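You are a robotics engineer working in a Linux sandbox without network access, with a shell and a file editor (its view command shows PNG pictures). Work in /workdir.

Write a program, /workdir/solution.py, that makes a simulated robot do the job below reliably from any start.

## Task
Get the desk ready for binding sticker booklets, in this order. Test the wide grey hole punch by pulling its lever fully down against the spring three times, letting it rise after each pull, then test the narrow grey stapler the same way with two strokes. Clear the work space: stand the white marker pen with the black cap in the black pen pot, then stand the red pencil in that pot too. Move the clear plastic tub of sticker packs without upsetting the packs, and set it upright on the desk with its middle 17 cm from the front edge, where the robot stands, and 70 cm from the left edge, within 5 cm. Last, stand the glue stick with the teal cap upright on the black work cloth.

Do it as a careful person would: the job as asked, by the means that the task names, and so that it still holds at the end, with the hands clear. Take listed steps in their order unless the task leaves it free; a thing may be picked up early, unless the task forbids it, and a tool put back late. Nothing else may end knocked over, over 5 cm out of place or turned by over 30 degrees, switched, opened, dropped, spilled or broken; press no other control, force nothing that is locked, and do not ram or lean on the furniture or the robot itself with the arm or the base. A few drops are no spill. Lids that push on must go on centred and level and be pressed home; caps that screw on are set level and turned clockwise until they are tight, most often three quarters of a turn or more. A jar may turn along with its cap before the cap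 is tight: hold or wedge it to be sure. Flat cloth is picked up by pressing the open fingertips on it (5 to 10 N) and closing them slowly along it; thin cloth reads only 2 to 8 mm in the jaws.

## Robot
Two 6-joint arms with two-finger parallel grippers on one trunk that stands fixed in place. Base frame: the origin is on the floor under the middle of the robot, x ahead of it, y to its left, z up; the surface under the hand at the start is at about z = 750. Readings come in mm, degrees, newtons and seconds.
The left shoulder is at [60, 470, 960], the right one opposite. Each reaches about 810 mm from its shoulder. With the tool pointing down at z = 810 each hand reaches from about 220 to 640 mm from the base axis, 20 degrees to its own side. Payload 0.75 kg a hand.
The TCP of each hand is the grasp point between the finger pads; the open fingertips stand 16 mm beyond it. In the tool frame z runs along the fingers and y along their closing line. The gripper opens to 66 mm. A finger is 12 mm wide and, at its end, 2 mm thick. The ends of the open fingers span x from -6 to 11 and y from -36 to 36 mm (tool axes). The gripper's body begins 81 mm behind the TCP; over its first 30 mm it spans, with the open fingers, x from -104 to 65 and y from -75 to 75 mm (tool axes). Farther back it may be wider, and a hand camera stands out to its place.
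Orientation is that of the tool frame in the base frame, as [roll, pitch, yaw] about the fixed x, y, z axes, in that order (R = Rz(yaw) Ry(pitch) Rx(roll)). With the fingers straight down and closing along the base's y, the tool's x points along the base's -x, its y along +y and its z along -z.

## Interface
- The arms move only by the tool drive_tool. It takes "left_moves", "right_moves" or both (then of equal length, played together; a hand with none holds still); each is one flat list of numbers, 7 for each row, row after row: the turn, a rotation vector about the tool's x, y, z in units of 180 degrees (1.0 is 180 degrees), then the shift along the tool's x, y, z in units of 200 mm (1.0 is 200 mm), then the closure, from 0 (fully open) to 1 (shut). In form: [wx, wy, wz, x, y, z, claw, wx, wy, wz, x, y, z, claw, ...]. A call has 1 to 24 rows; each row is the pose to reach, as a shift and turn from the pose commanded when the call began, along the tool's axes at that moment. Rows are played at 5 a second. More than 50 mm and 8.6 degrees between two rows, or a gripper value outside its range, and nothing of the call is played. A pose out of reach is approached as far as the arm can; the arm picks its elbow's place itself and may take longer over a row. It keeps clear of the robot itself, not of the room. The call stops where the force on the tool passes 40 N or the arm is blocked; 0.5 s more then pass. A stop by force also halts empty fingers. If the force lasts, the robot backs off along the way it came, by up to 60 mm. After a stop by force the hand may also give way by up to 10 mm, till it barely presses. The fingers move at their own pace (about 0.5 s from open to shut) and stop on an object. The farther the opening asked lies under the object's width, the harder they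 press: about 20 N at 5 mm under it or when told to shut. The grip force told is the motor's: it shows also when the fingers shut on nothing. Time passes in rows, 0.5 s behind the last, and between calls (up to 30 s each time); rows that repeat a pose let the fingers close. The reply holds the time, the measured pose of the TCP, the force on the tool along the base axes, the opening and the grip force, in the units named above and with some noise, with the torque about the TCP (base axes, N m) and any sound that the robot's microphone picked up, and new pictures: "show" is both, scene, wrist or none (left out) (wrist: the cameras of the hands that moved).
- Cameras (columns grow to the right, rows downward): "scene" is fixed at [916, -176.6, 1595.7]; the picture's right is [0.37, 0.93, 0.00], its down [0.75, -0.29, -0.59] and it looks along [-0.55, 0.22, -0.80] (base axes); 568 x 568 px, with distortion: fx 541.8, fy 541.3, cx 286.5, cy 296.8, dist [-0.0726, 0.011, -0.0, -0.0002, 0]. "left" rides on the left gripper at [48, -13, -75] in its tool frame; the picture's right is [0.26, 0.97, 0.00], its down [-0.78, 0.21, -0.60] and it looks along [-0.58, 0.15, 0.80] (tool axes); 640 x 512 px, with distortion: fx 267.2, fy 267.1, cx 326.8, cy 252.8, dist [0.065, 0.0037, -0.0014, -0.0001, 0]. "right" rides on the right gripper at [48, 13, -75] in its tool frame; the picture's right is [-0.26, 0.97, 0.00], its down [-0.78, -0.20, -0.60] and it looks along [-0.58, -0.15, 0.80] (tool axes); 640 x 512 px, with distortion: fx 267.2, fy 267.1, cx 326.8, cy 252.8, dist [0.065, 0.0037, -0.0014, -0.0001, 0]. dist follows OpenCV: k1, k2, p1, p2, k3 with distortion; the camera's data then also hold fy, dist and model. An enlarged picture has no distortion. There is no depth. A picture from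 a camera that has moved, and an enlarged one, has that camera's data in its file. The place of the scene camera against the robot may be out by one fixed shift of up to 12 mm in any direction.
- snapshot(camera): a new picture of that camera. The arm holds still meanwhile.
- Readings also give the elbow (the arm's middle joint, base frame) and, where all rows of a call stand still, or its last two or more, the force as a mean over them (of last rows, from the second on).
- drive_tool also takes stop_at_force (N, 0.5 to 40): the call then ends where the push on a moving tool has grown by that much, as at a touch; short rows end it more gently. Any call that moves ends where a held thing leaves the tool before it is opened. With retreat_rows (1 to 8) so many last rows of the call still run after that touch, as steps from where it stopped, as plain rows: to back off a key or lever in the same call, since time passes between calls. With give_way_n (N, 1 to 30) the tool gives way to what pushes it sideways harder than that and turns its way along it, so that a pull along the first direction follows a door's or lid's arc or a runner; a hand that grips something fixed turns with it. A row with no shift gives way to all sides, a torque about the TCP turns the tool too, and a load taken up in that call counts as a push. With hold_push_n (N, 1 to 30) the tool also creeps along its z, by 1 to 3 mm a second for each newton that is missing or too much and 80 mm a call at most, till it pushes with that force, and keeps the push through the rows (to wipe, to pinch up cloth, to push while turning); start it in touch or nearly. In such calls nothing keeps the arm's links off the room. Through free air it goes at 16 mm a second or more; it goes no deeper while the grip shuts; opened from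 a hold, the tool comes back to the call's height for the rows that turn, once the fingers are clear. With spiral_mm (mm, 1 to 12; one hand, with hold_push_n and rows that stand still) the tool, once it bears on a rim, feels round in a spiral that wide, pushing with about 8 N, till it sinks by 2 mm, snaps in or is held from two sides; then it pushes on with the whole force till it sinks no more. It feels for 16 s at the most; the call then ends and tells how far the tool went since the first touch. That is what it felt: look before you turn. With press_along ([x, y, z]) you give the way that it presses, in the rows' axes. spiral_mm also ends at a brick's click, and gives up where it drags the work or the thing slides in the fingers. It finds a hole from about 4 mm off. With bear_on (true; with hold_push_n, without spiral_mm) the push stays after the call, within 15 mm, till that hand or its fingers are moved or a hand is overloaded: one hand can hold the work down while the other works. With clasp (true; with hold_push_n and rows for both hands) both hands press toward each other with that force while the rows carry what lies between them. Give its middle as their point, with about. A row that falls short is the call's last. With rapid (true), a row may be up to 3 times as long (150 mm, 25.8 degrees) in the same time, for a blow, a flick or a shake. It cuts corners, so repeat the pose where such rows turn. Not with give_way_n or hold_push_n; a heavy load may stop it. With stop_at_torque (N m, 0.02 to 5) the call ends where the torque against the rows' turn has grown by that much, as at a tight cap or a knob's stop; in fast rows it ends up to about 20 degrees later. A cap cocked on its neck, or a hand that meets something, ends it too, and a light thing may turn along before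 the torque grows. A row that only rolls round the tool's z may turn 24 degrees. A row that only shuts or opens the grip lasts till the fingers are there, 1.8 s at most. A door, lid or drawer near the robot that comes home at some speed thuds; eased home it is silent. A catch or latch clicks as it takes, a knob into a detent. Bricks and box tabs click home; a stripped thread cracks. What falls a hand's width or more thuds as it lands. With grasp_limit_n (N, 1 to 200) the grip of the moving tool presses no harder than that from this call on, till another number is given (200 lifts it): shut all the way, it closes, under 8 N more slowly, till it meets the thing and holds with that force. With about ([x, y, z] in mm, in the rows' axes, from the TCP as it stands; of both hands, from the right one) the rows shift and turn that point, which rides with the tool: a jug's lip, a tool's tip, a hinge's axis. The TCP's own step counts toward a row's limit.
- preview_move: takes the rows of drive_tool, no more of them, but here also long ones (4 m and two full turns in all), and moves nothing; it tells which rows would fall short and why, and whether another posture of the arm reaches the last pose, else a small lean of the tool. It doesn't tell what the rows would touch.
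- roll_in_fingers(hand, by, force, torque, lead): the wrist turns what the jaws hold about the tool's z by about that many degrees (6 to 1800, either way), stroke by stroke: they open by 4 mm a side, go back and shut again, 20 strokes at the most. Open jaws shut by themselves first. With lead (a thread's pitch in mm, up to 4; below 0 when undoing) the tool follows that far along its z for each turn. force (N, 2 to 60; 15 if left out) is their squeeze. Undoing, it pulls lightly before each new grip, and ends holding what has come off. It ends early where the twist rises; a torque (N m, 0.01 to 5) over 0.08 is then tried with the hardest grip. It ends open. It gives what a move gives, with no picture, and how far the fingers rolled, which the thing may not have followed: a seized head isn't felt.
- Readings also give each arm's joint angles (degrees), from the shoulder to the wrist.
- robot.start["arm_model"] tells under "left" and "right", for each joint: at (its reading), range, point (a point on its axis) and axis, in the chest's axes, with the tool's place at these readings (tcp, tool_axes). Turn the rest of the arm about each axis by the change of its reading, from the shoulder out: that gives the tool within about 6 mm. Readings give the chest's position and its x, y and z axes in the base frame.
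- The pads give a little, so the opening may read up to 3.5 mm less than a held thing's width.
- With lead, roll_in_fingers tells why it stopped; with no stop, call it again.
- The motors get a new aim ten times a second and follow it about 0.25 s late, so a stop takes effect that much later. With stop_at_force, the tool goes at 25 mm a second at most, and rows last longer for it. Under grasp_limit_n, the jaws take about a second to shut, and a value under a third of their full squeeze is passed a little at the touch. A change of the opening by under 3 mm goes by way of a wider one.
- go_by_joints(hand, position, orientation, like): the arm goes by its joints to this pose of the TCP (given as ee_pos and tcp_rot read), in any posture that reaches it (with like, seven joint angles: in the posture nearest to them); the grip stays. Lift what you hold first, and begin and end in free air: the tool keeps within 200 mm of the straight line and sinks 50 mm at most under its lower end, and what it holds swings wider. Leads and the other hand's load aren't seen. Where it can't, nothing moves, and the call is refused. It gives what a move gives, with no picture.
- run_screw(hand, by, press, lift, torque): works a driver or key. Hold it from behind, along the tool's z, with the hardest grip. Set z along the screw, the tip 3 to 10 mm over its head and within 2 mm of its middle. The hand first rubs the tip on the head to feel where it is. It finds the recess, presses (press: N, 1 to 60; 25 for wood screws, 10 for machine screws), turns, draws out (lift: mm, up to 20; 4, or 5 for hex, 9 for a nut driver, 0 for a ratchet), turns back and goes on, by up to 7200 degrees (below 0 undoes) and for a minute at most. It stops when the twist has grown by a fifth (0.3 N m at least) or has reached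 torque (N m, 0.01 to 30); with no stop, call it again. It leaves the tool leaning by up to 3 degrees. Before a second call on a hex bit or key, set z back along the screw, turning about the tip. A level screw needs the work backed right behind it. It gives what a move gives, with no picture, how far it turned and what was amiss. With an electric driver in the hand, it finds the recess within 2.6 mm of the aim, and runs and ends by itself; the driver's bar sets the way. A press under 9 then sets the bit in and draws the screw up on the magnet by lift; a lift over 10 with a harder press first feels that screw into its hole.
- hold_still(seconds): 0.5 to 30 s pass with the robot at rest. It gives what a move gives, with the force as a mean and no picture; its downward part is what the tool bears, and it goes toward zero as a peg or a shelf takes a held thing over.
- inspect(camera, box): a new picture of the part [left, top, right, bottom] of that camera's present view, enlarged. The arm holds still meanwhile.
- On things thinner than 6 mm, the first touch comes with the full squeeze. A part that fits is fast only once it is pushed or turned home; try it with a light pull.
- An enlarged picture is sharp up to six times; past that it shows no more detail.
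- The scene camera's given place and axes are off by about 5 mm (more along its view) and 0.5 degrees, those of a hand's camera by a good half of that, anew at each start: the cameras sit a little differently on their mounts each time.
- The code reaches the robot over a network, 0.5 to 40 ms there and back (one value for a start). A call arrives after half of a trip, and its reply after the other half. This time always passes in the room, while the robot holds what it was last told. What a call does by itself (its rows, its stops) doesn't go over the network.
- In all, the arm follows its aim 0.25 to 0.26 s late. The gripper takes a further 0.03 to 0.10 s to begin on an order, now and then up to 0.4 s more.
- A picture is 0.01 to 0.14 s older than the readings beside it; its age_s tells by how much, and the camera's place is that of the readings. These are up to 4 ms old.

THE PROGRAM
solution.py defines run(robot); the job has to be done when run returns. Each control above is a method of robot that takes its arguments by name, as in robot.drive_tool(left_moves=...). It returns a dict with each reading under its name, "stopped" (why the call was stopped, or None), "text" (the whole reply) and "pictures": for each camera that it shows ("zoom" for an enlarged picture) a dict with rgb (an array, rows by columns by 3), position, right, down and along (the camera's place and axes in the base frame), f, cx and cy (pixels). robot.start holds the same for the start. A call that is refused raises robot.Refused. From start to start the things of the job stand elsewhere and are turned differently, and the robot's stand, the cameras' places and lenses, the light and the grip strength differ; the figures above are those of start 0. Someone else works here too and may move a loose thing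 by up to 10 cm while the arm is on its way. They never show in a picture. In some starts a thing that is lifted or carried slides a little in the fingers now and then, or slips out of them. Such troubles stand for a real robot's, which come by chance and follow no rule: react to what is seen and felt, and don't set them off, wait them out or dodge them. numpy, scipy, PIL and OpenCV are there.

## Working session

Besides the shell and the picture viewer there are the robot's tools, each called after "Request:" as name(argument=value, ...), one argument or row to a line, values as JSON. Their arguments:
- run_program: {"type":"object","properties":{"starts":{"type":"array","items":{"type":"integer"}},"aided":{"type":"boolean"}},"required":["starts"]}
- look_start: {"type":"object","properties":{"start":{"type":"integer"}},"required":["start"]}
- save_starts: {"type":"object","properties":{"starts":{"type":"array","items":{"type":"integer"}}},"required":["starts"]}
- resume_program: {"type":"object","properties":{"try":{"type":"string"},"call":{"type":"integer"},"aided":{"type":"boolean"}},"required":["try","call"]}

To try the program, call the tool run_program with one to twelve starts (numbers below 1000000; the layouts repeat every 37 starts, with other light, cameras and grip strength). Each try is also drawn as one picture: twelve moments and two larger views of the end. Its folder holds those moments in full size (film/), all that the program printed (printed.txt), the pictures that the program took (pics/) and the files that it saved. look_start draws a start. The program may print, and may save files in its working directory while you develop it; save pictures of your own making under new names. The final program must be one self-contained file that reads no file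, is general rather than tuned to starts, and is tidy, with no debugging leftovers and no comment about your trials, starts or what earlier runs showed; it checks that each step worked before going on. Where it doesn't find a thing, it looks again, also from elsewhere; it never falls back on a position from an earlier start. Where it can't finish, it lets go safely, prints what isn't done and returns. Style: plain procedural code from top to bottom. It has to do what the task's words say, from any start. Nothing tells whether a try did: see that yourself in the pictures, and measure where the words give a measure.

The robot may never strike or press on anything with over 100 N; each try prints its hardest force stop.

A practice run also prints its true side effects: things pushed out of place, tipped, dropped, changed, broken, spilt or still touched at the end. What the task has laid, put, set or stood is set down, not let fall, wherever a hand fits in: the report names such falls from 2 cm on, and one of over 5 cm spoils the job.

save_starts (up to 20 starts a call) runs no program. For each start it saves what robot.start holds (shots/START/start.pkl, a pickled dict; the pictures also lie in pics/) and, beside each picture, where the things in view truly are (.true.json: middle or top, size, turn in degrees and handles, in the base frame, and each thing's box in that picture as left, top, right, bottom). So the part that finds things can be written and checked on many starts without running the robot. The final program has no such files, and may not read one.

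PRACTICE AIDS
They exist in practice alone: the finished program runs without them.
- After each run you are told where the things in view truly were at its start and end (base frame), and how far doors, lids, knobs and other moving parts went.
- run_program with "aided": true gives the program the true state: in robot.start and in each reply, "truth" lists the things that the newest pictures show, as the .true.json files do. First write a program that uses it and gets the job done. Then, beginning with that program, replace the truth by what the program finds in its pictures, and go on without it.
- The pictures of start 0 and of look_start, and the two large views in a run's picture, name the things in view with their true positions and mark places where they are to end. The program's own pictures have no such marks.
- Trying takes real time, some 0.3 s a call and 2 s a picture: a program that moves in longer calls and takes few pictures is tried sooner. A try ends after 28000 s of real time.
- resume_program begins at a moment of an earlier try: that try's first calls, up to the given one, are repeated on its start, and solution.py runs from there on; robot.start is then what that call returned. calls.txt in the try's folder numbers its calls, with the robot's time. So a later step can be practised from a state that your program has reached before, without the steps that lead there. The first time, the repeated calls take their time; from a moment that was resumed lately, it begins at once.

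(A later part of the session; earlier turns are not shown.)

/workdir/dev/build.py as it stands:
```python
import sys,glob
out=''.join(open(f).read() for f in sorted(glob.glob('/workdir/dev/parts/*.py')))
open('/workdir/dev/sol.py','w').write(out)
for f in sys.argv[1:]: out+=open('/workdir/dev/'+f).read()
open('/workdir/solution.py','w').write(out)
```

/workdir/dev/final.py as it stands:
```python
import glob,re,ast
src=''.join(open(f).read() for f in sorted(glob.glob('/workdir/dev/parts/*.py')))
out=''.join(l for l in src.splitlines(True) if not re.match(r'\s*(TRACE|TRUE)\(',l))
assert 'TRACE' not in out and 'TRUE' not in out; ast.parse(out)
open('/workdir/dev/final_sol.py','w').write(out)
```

Request:
resume_program(
  try="027_start143",
  call=162,
  aided=true,
)

```text
start 143: the program ran to its end; ended at 778 s after 228 calls; force stops 0; side effects: none; picture: runs/032_start143/film.png
truly, at the start (base frame, mm): hole punch lever middle [280.0, -110.0, 808.0], turned to -0.0 degrees (shut 0.0, open 16.0); stapler arm middle [310.0, 69.0, 791.0], turned to -0.0 degrees (shut 0.0, open 9.0); marker pen middle [428.0, 179.0, 759.0], turned -83.0 degrees; pen pot top [458.0, 462.0, 754.0], turned 43.0 degrees; pencil middle [241.0, 279.0, 754.0], turned -78.0 degrees; sticker tub middle [589.0, 77.0, 783.0], turned -135.0 degrees; desk front strip top [225.0, 50.0, 750.0], turned -90.0 degrees; glue stick middle [322.0, -200.0, 798.0], turned 62.0 degrees; work cloth middle [517.0, -239.0, 751.0]; pencil middle [466.0, 431.0, 839.0], turned 105.0 degrees; pen middle [486.0, 455.0, 825.0], turned 163.0 degrees; marker pen middle [444.0, 452.0, 821.0], turned 150.0 degrees; pen middle [431.0, 471.0, 825.0], turned -21.0 degrees; pencil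 middle [450.0, 493.0, 839.0], turned -76.0 degrees; pen middle [479.0, 481.0, 825.0], turned -135.0 degrees; pen pot middle [458.0, 462.0, 799.0], turned 43.0 degrees
truly, at the end (base frame, mm): hole punch lever middle [283.0, -110.0, 808.0], turned to -0.0 degrees (shut 0.0, open 16.0); stapler arm middle [311.0, 68.0, 791.0], turned to -0.0 degrees (shut 0.0, open 9.0); marker pen middle [456.0, 466.0, 821.0], turned 30.0 degrees; pen pot top [457.0, 459.0, 754.0], turned 45.0 degrees; pencil middle [450.0, 428.0, 840.0], turned 84.0 degrees; sticker tub middle [297.0, 244.0, 783.0], turned -179.0 degrees; desk front strip top [225.0, 50.0, 750.0], turned -90.0 degrees; glue stick middle [494.0, -259.0, 800.0], turned 64.0 degrees; work cloth middle [517.0, -239.0, 751.0]; pencil middle [448.0, 490.0, 839.0], turned -73.0 degrees; pen middle [430.0, 467.0, 825.0], turned -19.0 degrees; pen middle [477.0, 479.0, 825.0], turned -125.0 degrees; marker pen middle [444.0, 449.0, 821.0], turned 152.0 degrees; pencil middle [467.0, 429.0, 839.0], turned 112.0 degrees; pen middle [485.0, 453.0, 824.0], turned 165.0 degrees; pen pot middle [457.0, 459.0, 799.0], turned 45.0 degrees
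truly, parts that move: hole punch lever turns from 0 (shut) to 16 (open) degrees: -0 at the start, -0 to -0 on the way, -0 at the end; stapler arm turns from 0 (shut) to 9 (open) degrees: -0 at the start, -0 to -0 on the way, -0 at the end; pen case lid turns from 0 (shut) to 115 (open) degrees: -0 at the start, -0 to -0 on the way, -0 at the end
```

```bash
cd /workdir/dev; cat ../runs/032_start143/out.txt | cut -c1-200 | grep -v "pen \(yellow\|blue\|red\|green\|dark\)" | head -70
```

```text
[2] fit ['pencil'] [102.  78. 754.] 177 [0.15, 0.15, 0.15, 0.0, 0.0]
[3] fit ['tub'] [591.6  76.8 750. ] 45 [0.48, 0.32, 0.28, 0.48, 0.48]
[8] fit ['pen pot'] [455.8 465.1 750. ] 0 [0.96, 0.68, 0.47, 0.96]
[8] top red marker [-13.7  -9.  137.1] [ -0.1  -0.  -57.3] 1.07
[42] fit ['pencil'] [443.8 409.6 754. ] 98 [0.21, 0.18, 0.15, 0.09]
[42] fit ['pencil'] [167.8 231.4 754. ] 100 [0.74, 0.87, 0.62, 0.55]
[46] fit ['pencil'] [169.  227.4 754. ] 102 [0.86, 0.63, 0.71, 0.86, 0.55]
[50] fit ['pencil'] [169.  226.1 754. ] 102 [0.87, 0.72, 0.59, 0.87, 0.52]
[50] last look pencil [0.  0.  0.1] [-1.2  0.2  0. ] 0.86 0.87
[53] rake [4.1 2.7 4.6] [176.3 156.5 758.2] 29.999999999999993 [ 0.  -0.5 -0.9] 18.0 [-6.4, 6.8, 14.9]
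[59] fit ['pencil'] [228.  215.8 754. ] 100 [0.67, 0.58, 0.66, 0.15, 0.4]
[60] fit ['tub'] [591.6  76.8 750. ] 45 [0.48, 0.33, 0.35, 0.48, 0.48]
[65] fit ['pencil'] [224.2 234.4 754. ] 103 [0.89, 0.71, 0.7, 0.8, 0.65]
[68] fit ['pencil'] [225.  233.2 754. ] 103 [0.88, 0.69, 0.71, 0.87, 0.65]
[72] fit ['pencil'] [225.3 232.2 754. ] 103 [0.87, 0.7, 0.82, 0.87, 0.61]
[72] last look pencil [ 0.  0. -0.] [-1.  -0.1  0. ] 0.85 0.87
[75] take pencil (array([-0.6, -1.5, -0. ]), array([-8.8,  0.6, -9.7])) 0.0 [-3.5, 4.8, 6.9]
[75] Trouble: the pencil is not in the fingers.
[75] 
[81] fit ['tub'] [591.6  76.8 750. ] 45 [0.48, 0.33, 0.35, 0.48, 0.48]
[86] fit ['pen pot'] [455.7 465.  750. ] 0 [0.95, 0.64, 0.45, 0.95]
[86] top red marker [-13.6  -8.4 136.9] [ -0.1   0.1 -57.3] 1.08
[93] fit ['pencil'] [219.8 232.9 754. ] 104 [0.88, 0.7, 0.7, 0.88, 0.6]
[97] fit ['pencil'] [219.5 231.1 754. ] 104 [0.86, 0.69, 0.71, 0.86, 0.66]
[97] last look pencil [ 0.   0.  -0.4] [-1.7  0.7  0. ] 0.83 0.86
[100] take pencil (array([-0.2, -0.8,  0. ]), array([-6.2,  0.7, -6.8])) 5.5 [-4.7, 7.6, 6.7]
[107] down (array([ 0.4,  0. , -0.1]), array([ 0.2, -2.3, -3.7])) [-5.2, 5.8, 9.9]
[107]    TRUE sticker tub [589.0, 77.0, 783.0] yaw -135.0 tilt 0 [750.0, 816.0]
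[107]    TRUE glue stick [322.0, -200.0, 798.0] yaw 62.0 tilt 0 [750.0, 847.0]
[114] fit ['pencil'] [281.6 242.2 754. ] 61 [0.8, 0.73, 0.67, 0.82, 0.6]
[119] fit ['pencil'] [280.7 242.5 754. ] 59 [0.79, 0.74, 0.76, 0.8, 0.69]
[119] last look pencil [ 0.   0.  -2.2] [-0.2  0.9  0. ] 0.72 0.8
[121] take pencil (array([-0. , -0.3,  0.1]), array([-0.7,  0.1, -1.3])) 6.4 [-9.4, 3.6, 14.2]
[122]    TRUE marker pen [457.0, 469.0, 821.0] yaw 28.0 tilt 90 [754.0, 889.0]
[122]    TRUE pencil [286.0, 248.0, 793.0] yaw -120.0 tilt 177 [789.0, 797.0]
[122]    TRUE marker pen [444.0, 452.0, 821.0] yaw 150.0 tilt 90 [754.0, 889.0]
[122]    TRUE pencil [466.0, 431.0, 839.0] yaw 105.0 tilt 83 [753.0, 925.0]
[122]    TRUE pencil [450.0, 493.0, 839.0] yaw -76.0 tilt 96 [753.0, 925.0]
[125] entry (np.float64(31.516378314297143), array([ -6., -27.,   0.]), 8.0, -48) 1152
[130] fit ['pen pot'] [455.6 464.4 750. ] 0 [0.83, 0.61, 0.83, 0.83]
[130] held True [9.4] [9.4] (array([0. , 0.1, 0.6]), array([ 3. , -0.8, -3.4])) tip [449.1 443.2 947.1] axis [-0.6 -0.1]
[134] held True [9.4] [9.4] (array([ 0. , -0.2,  0.1]), array([-0.3, -0.2, -0.2])) tip [447.9 437.7 902.6] axis [ 0.2 -0.4]
[134] at [-1.6  0.3 -0.4] [1.9, 1.7, -8.2]
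[134]    TRUE marker pen [457.0, 469.0, 821.0] yaw 28.0 tilt 90 [754.0, 889.0]
[134]    TRUE pencil [450.0, 432.0, 994.0] yaw 111.0 tilt 91 [908.0, 1080.0]
[134]    TRUE pencil [466.0, 431.0, 839.0] yaw 105.0 tilt 83 [753.0, 925.0]
[134]    TRUE pencil [450.0, 493.0, 839.0] yaw -76.0 tilt 96 [753.0, 925.0]
[134]    TRUE marker pen [444.0, 452.0, 821.0] yaw 150.0 tilt 90 [754.0, 889.0]
[134] pot [8.6] [0.1 0.5 0. ]
[139] held True [8.9] [9.5] (array([-0. ,  0.4, -0.2]), array([0.8, 0.2, 0.2])) tip [449.5 435.4 876.4] axis [0.  0.8]
[139] at [-0.  -2.1  0.4] [11.9, 5.6, -0.5]
[139]    TRUE marker pen [457.0, 469.0, 821.0] yaw 28.0 tilt 90 [754.0, 889.0]
[139]    TRUE pencil [452.0, 432.0, 967.0] yaw -135.0 tilt 90 [881.0, 1053.0]
[139]    TRUE pencil [466.0, 431.0, 839.0] yaw 105.0 tilt 83 [753.0, 925.0]
[139]    TRUE pencil [450.0, 493.0, 839.0] yaw -76.0 tilt 96 [753.0, 925.0]
[139]    TRUE marker pen [444.0, 452.0, 821.0] yaw 150.0 tilt 90 [754.0, 889.0]
[139] pot [8.7] [0.1 0.5 0. ]
[143] held True [7.6] [9.2] (array([-0. , -0.2,  0.2]), array([-0.6, -0. ,  0.1])) tip [450.5 437.9 847.4] axis [-0.1 -0.3]
[143] at [ 1.   0.4 -0.6] [-1.2, 1.6, 4.3]
[143]    TRUE marker pen [457.0, 469.0, 821.0] yaw 28.0 tilt 90 [754.0, 889.0]
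[143]    TRUE pencil [453.0, 433.0, 938.0] yaw 99.0 tilt 91 [852.0, 1024.0]
[143]    TRUE pencil [466.0, 431.0, 839.0] yaw 105.0 tilt 83 [753.0, 925.0]
[143]    TRUE pencil [450.0, 493.0, 839.0] yaw -76.0 tilt 96 [753.0, 925.0]
[143]    TRUE marker pen [444.0, 452.0, 821.0] yaw 150.0 tilt 90 [754.0, 889.0]
[143] pot [8.7] [0.3 0.6 0. ]
[144] stage [-0.4 -0.6 71.1] [0.5, 0.9, 5.8]
[145] stage [-0.   1.  44.1] [1.6, 1.4, 5.7]
[146] bottom [-1.4 -1.6  8. ] [0.3, 3.2, 7.0]
[146]    TRUE marker pen [456.0, 466.0, 822.0] yaw 34.0 tilt 90 [754.0, 889.0]
[146]    TRUE pencil [450.0, 427.0, 849.0] yaw 86.0 tilt 93 [762.0, 935.0]
```

View /workdir/runs/032_start143/film.png

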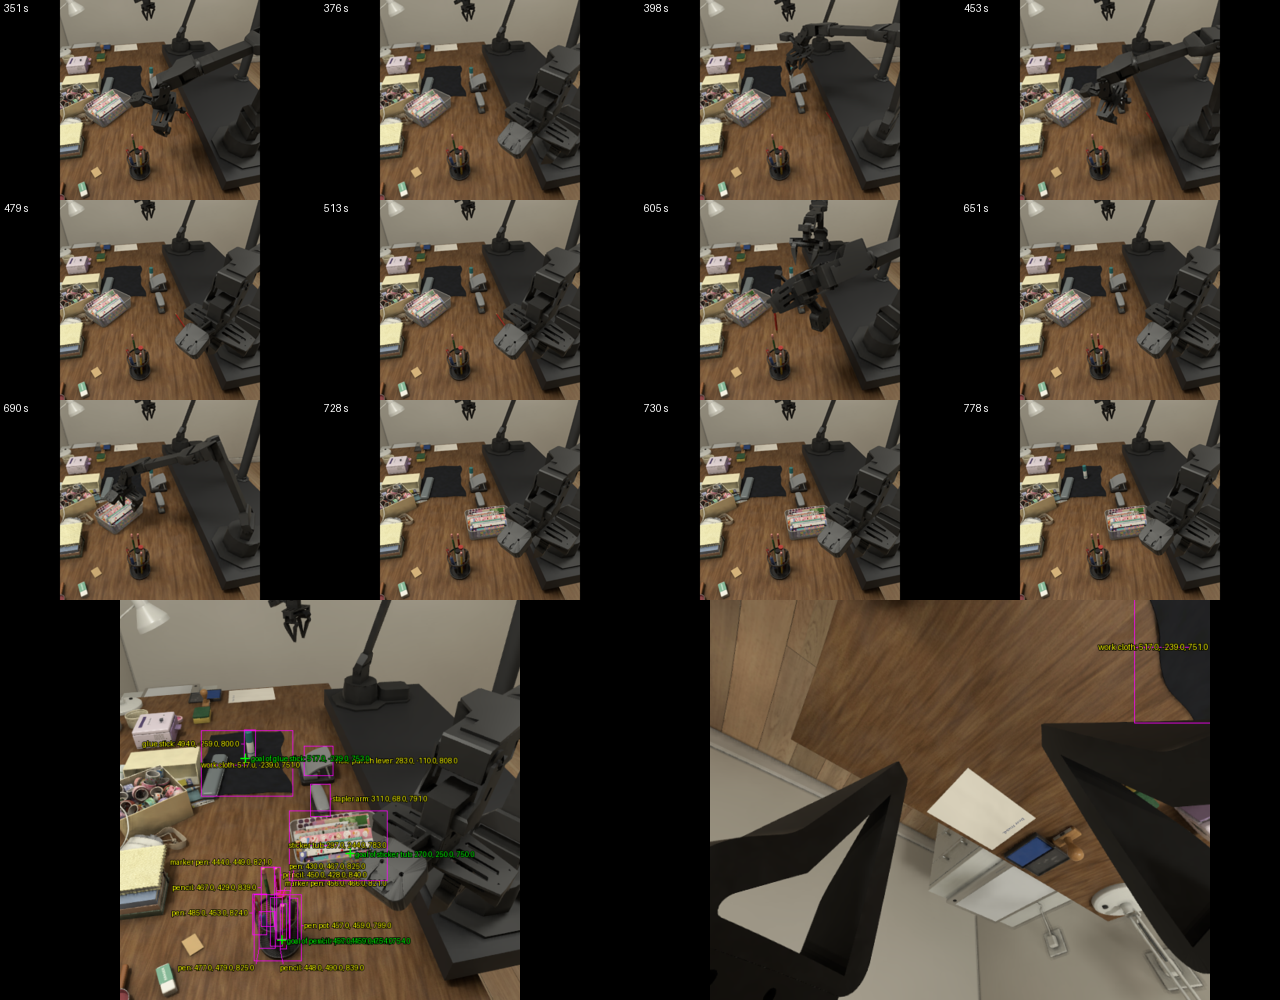

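```bash
cd /workdir/dev; python3 build.py logger.py; python3 final.py; python3 lint.py; cp final_sol.py ../solution.py; cp final_sol.py final_v1.py; wc ../solution.py; grep -n "TRACE\|TRUE\|truth\|open(" ../solution.py; head -30 ../solution.py; cat parts/60_levers.py parts/65_holding.py
```

```text
unused globals ['run']
 1968 12507 95954 ../solution.py
"""Get the desk ready for binding sticker booklets.

The arms' readings and the cameras' places are first calibrated against each other by the grain of the desk.
Every thing is then found by fitting a small colour model to the pictures, just before it is handled, and every
step is checked before the next one begins. Lengths are in mm, angles in degrees, poses are 4 x 4 matrices.
"""
from functools import partial
from itertools import product

import cv2
import numpy as np
from scipy.ndimage import grey_erosion, uniform_filter1d
from scipy.optimize import least_squares
from scipy.spatial.transform import Rotation

DESK = 750.0
UP = np.array([0.0, 0.0, 1.0])
SIDE = {"left": -1, "right": 1}
OTHER = {"left": "right", "right": "left"}
UPPER_ARM = np.array([60.0, 0.0, 300.0])
FOREARM = 300.0
HAND_LENGTH = 199.6
FULL_OPENING = 66.0
JOINT_LOW = np.array([-120, -95, 8, -168, 10, -169])
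JOINT_HIGH = np.array([120, 65, 168, 168, 120, 169])
STRETCHED = 58.0


# ------------------------------------------------------------------------------------------------ geometry



# -------------------------------------------------------------------------------------------------- levers

def plan_press(job, name):
    """A hand and its pose with the shut fingertips on the lever's handle."""
    handle, options = place(where(job, name), KINDS[name]["handle"]), []
    for hand in SIDE:
        away = handle - shoulder(hand)
        for lean in (0, 12, 24):
            for turn in (0, 90, 180, 270):
                axes = pointing(heading(away), lean, heading(away) - heading(where(job, name)[:2, 0]) + turn)
                pose = frame(handle - 16 * axes[:, 2], axes)
                room = min(room_at(job, hand, shifted(pose, rise * UP), 0, name) for rise in (-25, 40))
                cost = lean + np.linalg.norm(away) / 20 - 3 * (turn % 180 > 0)
                options.append((min(room, 20) + min(ease(hand, pose), 30) / 2 - cost, room, hand, pose))
    _, room, hand, pose = max(options, key=lambda option: option[0])
    if room < 0:
        raise RuntimeError(f"no hand gets at the {name}")
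    return hand, pose


def stroke(job, hand, touch, full):
    """Press a lever down until it goes no farther, and let it rise. True if it went its full way against a stop."""
    def depth():
        return touch[2, 3] - true_pose(job, hand)[2, 3]

    move(job, hand, shifted(touch, 6 * UP), within=2.0)
    stopped, at_stop = move(job, hand, shifted(touch, (1 - full) * UP), step=4.0, learn=False, push=11.0), False
    for _ in range(6):
        if stopped or at_stop or depth() > full + 9:
            break
        before, aim = depth(), solve_joints(hand, job[hand]["aim"])
        stopped = play(job, hand, [tool_at(hand, aim - 5.0 * yielding(hand, aim))] * 3)
        TRACE("press", depth(), bearing(job, hand), true_pose(job, hand)[:3, 3] - touch[:3, 3], job["reading"][hand + "_ft_force"], stopped)
        at_stop = depth() - before < 0.9 and bearing(job, hand) > 22
    reached = depth()
    let_up(job, hand, shifted(touch, 18 * UP))
    return (at_stop or bool(stopped)) and abs(reached - full) < 6


def let_up(job, hand, goal):
    """Take the push off without a jerk, and rise to the goal."""
    play(job, hand, [tool_at(hand, read_joints(job, hand))] * 2)
    job[hand]["direction"] = np.zeros(6)
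    move(job, hand, goal, step=8.0, learn=False)


def test_lever(job, name, strokes):
    """Work a lever until it has been fully down so many times in all."""
    counts = job["strokes"]
    if counts.setdefault(name, 0) < strokes:
        hand, touch = approach(job, name, plan_press, 70)
        move(job, hand, shifted(touch, 18 * UP))
        last_look(job, name, hand)
        set_fingers(job, hand, 0)
        while counts[name] < strokes and stroke(job, hand, touch, KINDS[name]["stroke"]):
            counts[name] += 1
        move(job, hand, tool_at(hand, above(hand, touch, 70)))
    if counts[name] < strokes:
        raise RuntimeError(f"the {name} did not go fully down")


# ------------------------------------------------------------------------------------ taking and letting go

def holds(job):
    """Whether the fingers still stand as far apart as the thing is wide. The tub may pry them open a little."""
    grip = job["grip"]
    if grip is None:
        return False
    widest = grip["width"] + (11 if grip["name"] == "tub" else 4)
    return max(0.45, grip["width"] - 5) < opening_of(job, grip["hand"]) < widest


def check_grip(job, stopped=None):
    if not holds(job):
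        raise RuntimeError(f"the {job['grip']['name']} is not in the fingers")
    if stopped:
        raise RuntimeError(f"the hand was stopped with the {job['grip']['name']}")


def reach_down(job, name, hand, pose, opening, clear):
    """Lower the open fingers to a thing, from a height at which they clear it."""
    set_fingers(job, hand, opening)
    if move(job, hand, shifted(pose, clear * UP), within=1.5):
        raise RuntimeError(f"the hand was stopped over the {name}")
    last_look(job, name, hand)
    if move(job, hand, pose, step=4.0, learn=False) or true_pose(job, hand)[2, 3] - pose[2, 3] > 8:
        raise RuntimeError(f"the fingers did not get down to the {name}")
    ease_off(job, hand)


def take(job, name, hand, pose, width, opening, shape, clear):
    """Shut the fingers round a thing whose shape is a set of spheres in its own frame."""
    reach_down(job, name, hand, pose, opening, clear)
    set_fingers(job, hand, 0)
    held = np.linalg.inv(true_pose(job, hand)) @ where(job, name)
    TRACE("take", name, difference(pose, true_pose(job, hand)), opening_of(job, hand), job["reading"][hand + "_ft_force"])
    job["grip"] = {"name": name, "hand": hand, "width": width, "opening": opening, "held": held, "shape": shape,
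                   "home": true_pose(job, hand)}
    del job["things"][name]
    check_grip(job)


def held_pose(job):
    return true_pose(job, job["grip"]["hand"]) @ job["grip"]["held"]


def load_of(job):
    return carry_balls(job["grip"]["held"], job["grip"]["shape"])


def carry(job, goal, within=None):
    travel(job, job["grip"]["hand"], goal, load_of(job), within)
    check_grip(job)


def lift(job, height):
    hand = job["grip"]["hand"]
    check_grip(job, move(job, hand, tool_at(hand, above(hand, true_pose(job, hand), height)), step=10.0))


def nearest_rest(name, pose):
    """The pose in which a thing would rest on the desk right under this one."""
    rest = min(KINDS[name]["rests"], key=lambda rest: abs(rest[2, 0] - pose[2, 0]))
    return frame((*pose[:2, 3], rest[2, 3]), rest[:3, :3] if stands(rest) else turn_z(heading(pose[:2, 0])))


def release(job, opening, away):
    """Open the fingers, note whether the thing is left in the pot or where on the desk, and draw the hand off."""
    grip = job["grip"]
    name, hand = grip["name"], grip["hand"]
    rest = nearest_rest(name, held_pose(job))
    if name in job["before"] and np.linalg.norm((rest - where(job, "pen pot"))[:2, 3]) < POT_RADIUS + 12:
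        job["potted"].add(name)
    else:
        note(job, name, rest)
    job["grip"], job[hand]["weight"] = None, 0.0
    set_fingers(job, hand, opening)
    move(job, hand, shifted(true_pose(job, hand), away), step=10.0, learn=False)


def set_down(job, pose):
    """Lower the held thing to the tool pose at which it rests on the desk, and let go."""
    grip = job["grip"]
    hand = grip["hand"]
    touch_down(job, hand, pose)
    job[hand]["weight"] = 0.0
    if bearing(job, hand) < TOUCH - 4:
        move(job, hand, shifted(pose, -0.5 * UP), step=3.0, learn=False, push=2.0)
        ease_off(job, hand)
    TRACE("down", difference(pose, true_pose(job, hand)), job["reading"][hand + "_ft_force"])
    TRUE(job, "sticker tub", "glue stick")
    set_fingers(job, hand, grip["width"] + 5)
    release(job, grip["opening"], 30 * (UP - pose[:3, 2]))


def let_go(job):
    """Put down what is held, open the fingers and take the hands out of the way."""
    grip = job["grip"]
    if holds(job):
        if grip["name"] == "tub":
            rest = nearest_rest("tub", held_pose(job)) @ np.linalg.inv(grip["held"])
        else:
            rest = grip["home"]
            carry(job, shifted(rest, 25 * UP), within=2.0)
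        set_down(job, rest)
    elif grip is not None:
        release(job, grip["opening"], 50 * UP)
    park(job, *SIDE)
```

Request:
run_program(
  starts=[1000,1001,1002,1003,1031],
)

```text
start 1000: the program ran to its end; ended at 550 s after 280 calls; force stops 0; side effects: none; picture: runs/033_start1000/film.png
truly, at the start (base frame, mm): hole punch lever middle [330.0, -110.0, 808.0], turned to -0.0 degrees (shut 0.0, open 16.0); stapler arm middle [360.0, 69.0, 791.0], turned to -0.0 degrees (shut 0.0, open 9.0); marker pen middle [438.0, 181.0, 759.0], turned 87.0 degrees; pen pot top [591.0, 324.0, 754.0], turned -83.0 degrees; pencil middle [342.0, 354.0, 754.0], turned -176.0 degrees; sticker tub middle [639.0, 77.0, 783.0], turned -135.0 degrees; desk front strip top [275.0, 50.0, 750.0], turned -90.0 degrees; glue stick middle [363.0, -256.0, 798.0], turned -128.0 degrees; work cloth middle [567.0, -239.0, 751.0]; hole punch middle [340.0, -110.0, 769.0], turned -90.0 degrees; pencil middle [562.0, 336.0, 839.0], turned -21.0 degrees; stapler middle [360.0, 70.0, 766.0], turned -90.0 degrees; pen middle [569.0, 306.0, 825.0], turned 37.0 degrees; pen middle [594.0, 296.0, 825.0], turned 99.0 degrees; marker pen middle [591.0, 341.0, 821.0], turned 23.0 degrees; pencil middle [621.0, 312.0, 839.0], turned 158.0 degrees
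truly, at the end (base frame, mm): hole punch lever middle [332.0, -110.0, 808.0], turned to -0.0 degrees (shut 0.0, open 16.0); stapler arm middle [360.0, 68.0, 791.0], turned to -0.0 degrees (shut 0.0, open 9.0); marker pen middle [596.0, 315.0, 821.0], turned -35.0 degrees; pencil middle [585.0, 293.0, 840.0], turned 73.0 degrees; sticker tub middle [320.0, 251.0, 783.0], turned -156.0 degrees; desk front strip top [275.0, 50.0, 750.0], turned -90.0 degrees; glue stick middle [517.0, -275.0, 800.0], turned -126.0 degrees; work cloth middle [567.0, -239.0, 751.0]; pond sticker pack middle [308.0, 302.0, 771.0], turned -156.0 degrees; letter sheet middle [530.0, -815.0, 750.0]; lilac sticker pack middle [307.0, 301.0, 770.0], turned -156.0 degrees; moon sticker pack middle [334.0, 301.0, 774.0], turned -156.0 degrees; night sticker pack middle [307.0, 298.0, 770.0], turned -156.0 degrees; tulip sticker pack middle [307.0, 291.0, 774.0], turned -156.0 degrees; rosebud sticker pack middle [304.0, 287.0, 775.0], turned -156.0 degrees; sprig sticker pack middle [310.0, 285.0, 775.0], turned -156.0 degrees
truly, parts that move: hole punch lever turns from 0 (shut) to 16 (open) degrees: -0 at the start, -0 to 16 on the way, -0 at the end; stapler arm turns from 0 (shut) to 9 (open) degrees: -0 at the start, -0 to 9 on the way, -0 at the end; pen case lid turns from 0 (shut) to 115 (open) degrees: -0 at the start, -0 to -0 on the way, -0 at the end
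All done.

start 1001: the program ran to its end; ended at 546 s after 285 calls; force stops 0; side effects: none; picture: runs/033_start1001/film.png
truly, at the start (base frame, mm): hole punch lever middle [280.0, -60.0, 808.0], turned to -0.0 degrees (shut 0.0, open 16.0); stapler arm middle [310.0, 119.0, 791.0], turned to -0.0 degrees (shut 0.0, open 9.0); marker pen middle [394.0, 231.0, 759.0], turned -127.0 degrees; pen pot top [524.0, 505.0, 754.0], turned -117.0 degrees; pencil middle [252.0, 437.0, 754.0], turned -60.0 degrees; sticker tub middle [589.0, 127.0, 783.0], turned -135.0 degrees; desk front strip top [225.0, 100.0, 750.0], turned -90.0 degrees; glue stick middle [300.0, -161.0, 798.0], turned 135.0 degrees; work cloth middle [517.0, -189.0, 751.0]; hole punch middle [290.0, -60.0, 769.0], turned -90.0 degrees; stapler middle [310.0, 120.0, 766.0], turned -90.0 degrees; rosy sticker pack middle [590.0, 87.0, 787.0], turned -135.0 degrees; pebble sticker pack middle [578.0, 102.0, 781.0], turned -135.0 degrees; checked sticker pack middle [556.0, 140.0, 776.0], turned -135.0 degrees; landscape sticker pack middle [593.0, 94.0, 786.0], turned -135.0 degrees; star sticker book middle [564.0, 139.0, 774.0], turned -135.0 degrees
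truly, at the end (base frame, mm): hole punch lever middle [282.0, -60.0, 808.0], turned to -0.0 degrees (shut 0.0, open 16.0); stapler arm middle [310.0, 118.0, 791.0], turned to -0.0 degrees (shut 0.0, open 9.0); marker pen middle [518.0, 502.0, 821.0], turned 30.0 degrees; pen pot top [524.0, 505.0, 754.0], turned -117.0 degrees; pencil middle [500.0, 525.0, 840.0], turned 82.0 degrees; sticker tub middle [278.0, 314.0, 783.0], turned 103.0 degrees; desk front strip top [225.0, 100.0, 750.0], turned -90.0 degrees; glue stick middle [482.0, -218.0, 800.0], turned 138.0 degrees; work cloth middle [517.0, -189.0, 751.0]; pencil middle [506.0, 531.0, 839.0], turned -55.0 degrees; pen middle [496.0, 502.0, 824.0], turned 3.0 degrees; pen middle [510.0, 480.0, 825.0], turned 65.0 degrees; marker pen middle [534.0, 519.0, 821.0], turned -11.0 degrees; pencil middle [542.0, 478.0, 839.0], turned 124.0 degrees; pen middle [552.0, 506.0, 825.0], turned 179.0 degrees; pen pot middle [524.0, 505.0, 799.0], turned -117.0 degrees
truly, parts that move: hole punch lever turns from 0 (shut) to 16 (open) degrees: -0 at the start, -0 to 16 on the way, -0 at the end; stapler arm turns from 0 (shut) to 9 (open) degrees: -0 at the start, -0 to 9 on the way, -0 at the end; pen case lid turns from 0 (shut) to 115 (open) degrees: -0 at the start, -0 to -0 on the way, -0 at the end
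All done.

start 1002: the program ran to its end; ended at 591 s after 308 calls; force stops 0; side effects: none; picture: runs/033_start1002/film.png
truly, at the start (base frame, mm): hole punch lever middle [330.0, -110.0, 808.0], turned to -0.0 degrees (shut 0.0, open 16.0); stapler arm middle [360.0, 69.0, 791.0], turned to -0.0 degrees (shut 0.0, open 9.0); marker pen middle [418.0, 85.0, 759.0], turned -100.0 degrees; pen pot top [584.0, 277.0, 754.0], turned -154.0 degrees; pencil middle [301.0, 247.0, 754.0], turned -80.0 degrees; sticker tub middle [639.0, 77.0, 783.0], turned -135.0 degrees; desk front strip top [275.0, 50.0, 750.0], turned -90.0 degrees; glue stick middle [358.0, -255.0, 798.0], turned -15.0 degrees; work cloth middle [567.0, -239.0, 751.0]; hole punch middle [340.0, -110.0, 769.0], turned -90.0 degrees; stapler middle [360.0, 70.0, 766.0], turned -90.0 degrees; pen middle [558.0, 266.0, 825.0], turned 28.0 degrees; pencil middle [582.0, 245.0, 839.0], turned 87.0 degrees; pen middle [560.0, 292.0, 825.0], turned -34.0 degrees; pencil middle [586.0, 309.0, 839.0], turned -92.0 degrees; pebble sticker pack middle [628.0, 52.0, 781.0], turned -135.0 degrees
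truly, at the end (base frame, mm): hole punch lever middle [333.0, -110.0, 808.0], turned to -0.0 degrees (shut 0.0, open 16.0); stapler arm middle [360.0, 68.0, 791.0], turned to -0.0 degrees (shut 0.0, open 9.0); marker pen middle [575.0, 275.0, 821.0], turned -5.0 degrees; pencil middle [548.0, 277.0, 840.0], turned 0.0 degrees; sticker tub middle [320.0, 257.0, 783.0], turned -161.0 degrees; desk front strip top [275.0, 50.0, 750.0], turned -90.0 degrees; glue stick middle [513.0, -266.0, 800.0], turned -12.0 degrees; work cloth middle [567.0, -239.0, 751.0]; pond sticker pack middle [312.0, 308.0, 769.0], turned -161.0 degrees; lilac sticker pack middle [311.0, 307.0, 768.0], turned -161.0 degrees; night sticker pack middle [311.0, 303.0, 770.0], turned -161.0 degrees; moon sticker pack middle [339.0, 303.0, 774.0], turned -161.0 degrees; tulip sticker pack middle [311.0, 296.0, 775.0], turned -161.0 degrees; rosebud sticker pack middle [308.0, 292.0, 776.0], turned -161.0 degrees; letter sheet middle [530.0, -815.0, 750.0]; sprig sticker pack middle [314.0, 290.0, 775.0], turned -161.0 degrees
truly, parts that move: hole punch lever turns from 0 (shut) to 16 (open) degrees: -0 at the start, -0 to 16 on the way, -0 at the end; stapler arm turns from 0 (shut) to 9 (open) degrees: -0 at the start, -0 to 9 on the way, -0 at the end; pen case lid turns from 0 (shut) to 115 (open) degrees: -0 at the start, -0 to -0 on the way, -0 at the end; resin lamp switch slides from 0 (shut) to 12 (open) mm: 0 at the start, 0 to 0 on the way, 0 at the end
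Trouble: the pencil has been moved.
All done.

start 1003: the program ran to its end; ended at 563 s after 300 calls; force stops 0; side effects: none; picture: runs/033_start1003/film.png
truly, at the start (base frame, mm): hole punch lever middle [330.0, -110.0, 808.0], turned to -0.0 degrees (shut 0.0, open 16.0); stapler arm middle [360.0, 69.0, 791.0], turned to -0.0 degrees (shut 0.0, open 9.0); marker pen middle [449.0, 245.0, 759.0], turned -78.0 degrees; pen pot top [569.0, 400.0, 754.0], turned -98.0 degrees; pencil middle [244.0, 285.0, 754.0], turned 133.0 degrees; sticker tub middle [639.0, 77.0, 783.0], turned -135.0 degrees; desk front strip top [275.0, 50.0, 750.0], turned -90.0 degrees; glue stick middle [378.0, -215.0, 798.0], turned 40.0 degrees; work cloth middle [567.0, -239.0, 751.0]; hole punch middle [340.0, -110.0, 769.0], turned -90.0 degrees; stapler middle [360.0, 70.0, 766.0], turned -90.0 degrees; pen middle [543.0, 388.0, 825.0], turned 22.0 degrees; pen middle [564.0, 372.0, 825.0], turned 84.0 degrees; pencil middle [544.0, 419.0, 839.0], turned -36.0 degrees; checked sticker pack middle [606.0, 90.0, 776.0], turned -135.0 degrees; pebble sticker pack middle [628.0, 52.0, 781.0], turned -135.0 degrees
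truly, at the end (base frame, mm): hole punch lever middle [333.0, -110.0, 808.0], turned to -0.0 degrees (shut 0.0, open 16.0); stapler arm middle [360.0, 68.0, 791.0], turned to -0.0 degrees (shut 0.0, open 9.0); marker pen middle [575.0, 392.0, 821.0], turned 27.0 degrees; pencil middle [549.0, 373.0, 840.0], turned 47.0 degrees; sticker tub middle [323.0, 259.0, 783.0], turned -150.0 degrees; desk front strip top [275.0, 50.0, 750.0], turned -90.0 degrees; glue stick middle [519.0, -268.0, 800.0], turned 28.0 degrees; work cloth middle [567.0, -239.0, 751.0]; pencil middle [543.0, 418.0, 839.0], turned -35.0 degrees; pen middle [542.0, 388.0, 825.0], turned 21.0 degrees; moon sticker pack middle [331.0, 309.0, 774.0], turned -150.0 degrees; pond sticker pack middle [305.0, 307.0, 772.0], turned -150.0 degrees; lilac sticker pack middle [304.0, 306.0, 770.0], turned -150.0 degrees; letter sheet middle [530.0, -815.0, 750.0]; night sticker pack middle [304.0, 303.0, 771.0], turned -150.0 degrees; tulip sticker pack middle [305.0, 297.0, 774.0], turned -150.0 degrees
truly, parts that move: hole punch lever turns from 0 (shut) to 16 (open) degrees: -0 at the start, -0 to 16 on the way, -0 at the end; stapler arm turns from 0 (shut) to 9 (open) degrees: -0 at the start, -0 to 9 on the way, -0 at the end; pen case lid turns from 0 (shut) to 115 (open) degrees: -0 at the start, -0 to -0 on the way, -0 at the end
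All done.

start 1031: the program ran to its end; ended at 670 s after 354 calls; force stops 0; side effects: none; picture: runs/033_start1031/film.png
truly, at the start (base frame, mm): hole punch lever middle [280.0, -110.0, 808.0], turned to -0.0 degrees (shut 0.0, open 16.0); stapler arm middle [310.0, 69.0, 791.0], turned to -0.0 degrees (shut 0.0, open 9.0); marker pen middle [428.0, 179.0, 759.0], turned -83.0 degrees; pen pot top [458.0, 462.0, 754.0], turned 43.0 degrees; pencil middle [241.0, 279.0, 754.0], turned -78.0 degrees; sticker tub middle [589.0, 77.0, 783.0], turned -135.0 degrees; desk front strip top [225.0, 50.0, 750.0], turned -90.0 degrees; glue stick middle [322.0, -200.0, 798.0], turned 62.0 degrees; work cloth middle [517.0, -239.0, 751.0]; pencil middle [466.0, 431.0, 839.0], turned 105.0 degrees; hole punch middle [290.0, -110.0, 769.0], turned -90.0 degrees; marker pen middle [444.0, 452.0, 821.0], turned 150.0 degrees; pen middle [431.0, 471.0, 825.0], turned -21.0 degrees; pen middle [486.0, 455.0, 825.0], turned 163.0 degrees; pencil middle [450.0, 493.0, 839.0], turned -76.0 degrees; stapler middle [310.0, 70.0, 766.0], turned -90.0 degrees
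truly, at the end (base frame, mm): hole punch lever middle [284.0, -110.0, 808.0], turned to -0.0 degrees (shut 0.0, open 16.0); stapler arm middle [310.0, 68.0, 791.0], turned to -0.0 degrees (shut 0.0, open 9.0); marker pen middle [459.0, 470.0, 821.0], turned 27.0 degrees; pencil middle [450.0, 431.0, 840.0], turned 82.0 degrees; sticker tub middle [275.0, 264.0, 783.0], turned 104.0 degrees; desk front strip top [225.0, 50.0, 750.0], turned -90.0 degrees; glue stick middle [495.0, -261.0, 800.0], turned 57.0 degrees; work cloth middle [517.0, -239.0, 751.0]; pencil middle [450.0, 493.0, 839.0], turned -76.0 degrees; pen middle [431.0, 471.0, 825.0], turned -21.0 degrees; pen middle [479.0, 481.0, 825.0], turned -135.0 degrees; marker pen middle [444.0, 452.0, 821.0], turned 150.0 degrees; pencil middle [466.0, 431.0, 839.0], turned 105.0 degrees; pen middle [486.0, 455.0, 824.0], turned 163.0 degrees; pen pot middle [458.0, 462.0, 799.0], turned 43.0 degrees; letter sheet middle [480.0, -815.0, 750.0]
truly, parts that move: hole punch lever turns from 0 (shut) to 16 (open) degrees: -0 at the start, -0 to 16 on the way, -0 at the end; stapler arm turns from 0 (shut) to 9 (open) degrees: -0 at the start, -0 to 9 on the way, -0 at the end; pen case lid turns from 0 (shut) to 115 (open) degrees: -0 at the start, -0 to -0 on the way, -0 at the end
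Trouble: the pencil is not in the fingers.
Trouble: the pencil is not in the fingers.
All done.
```

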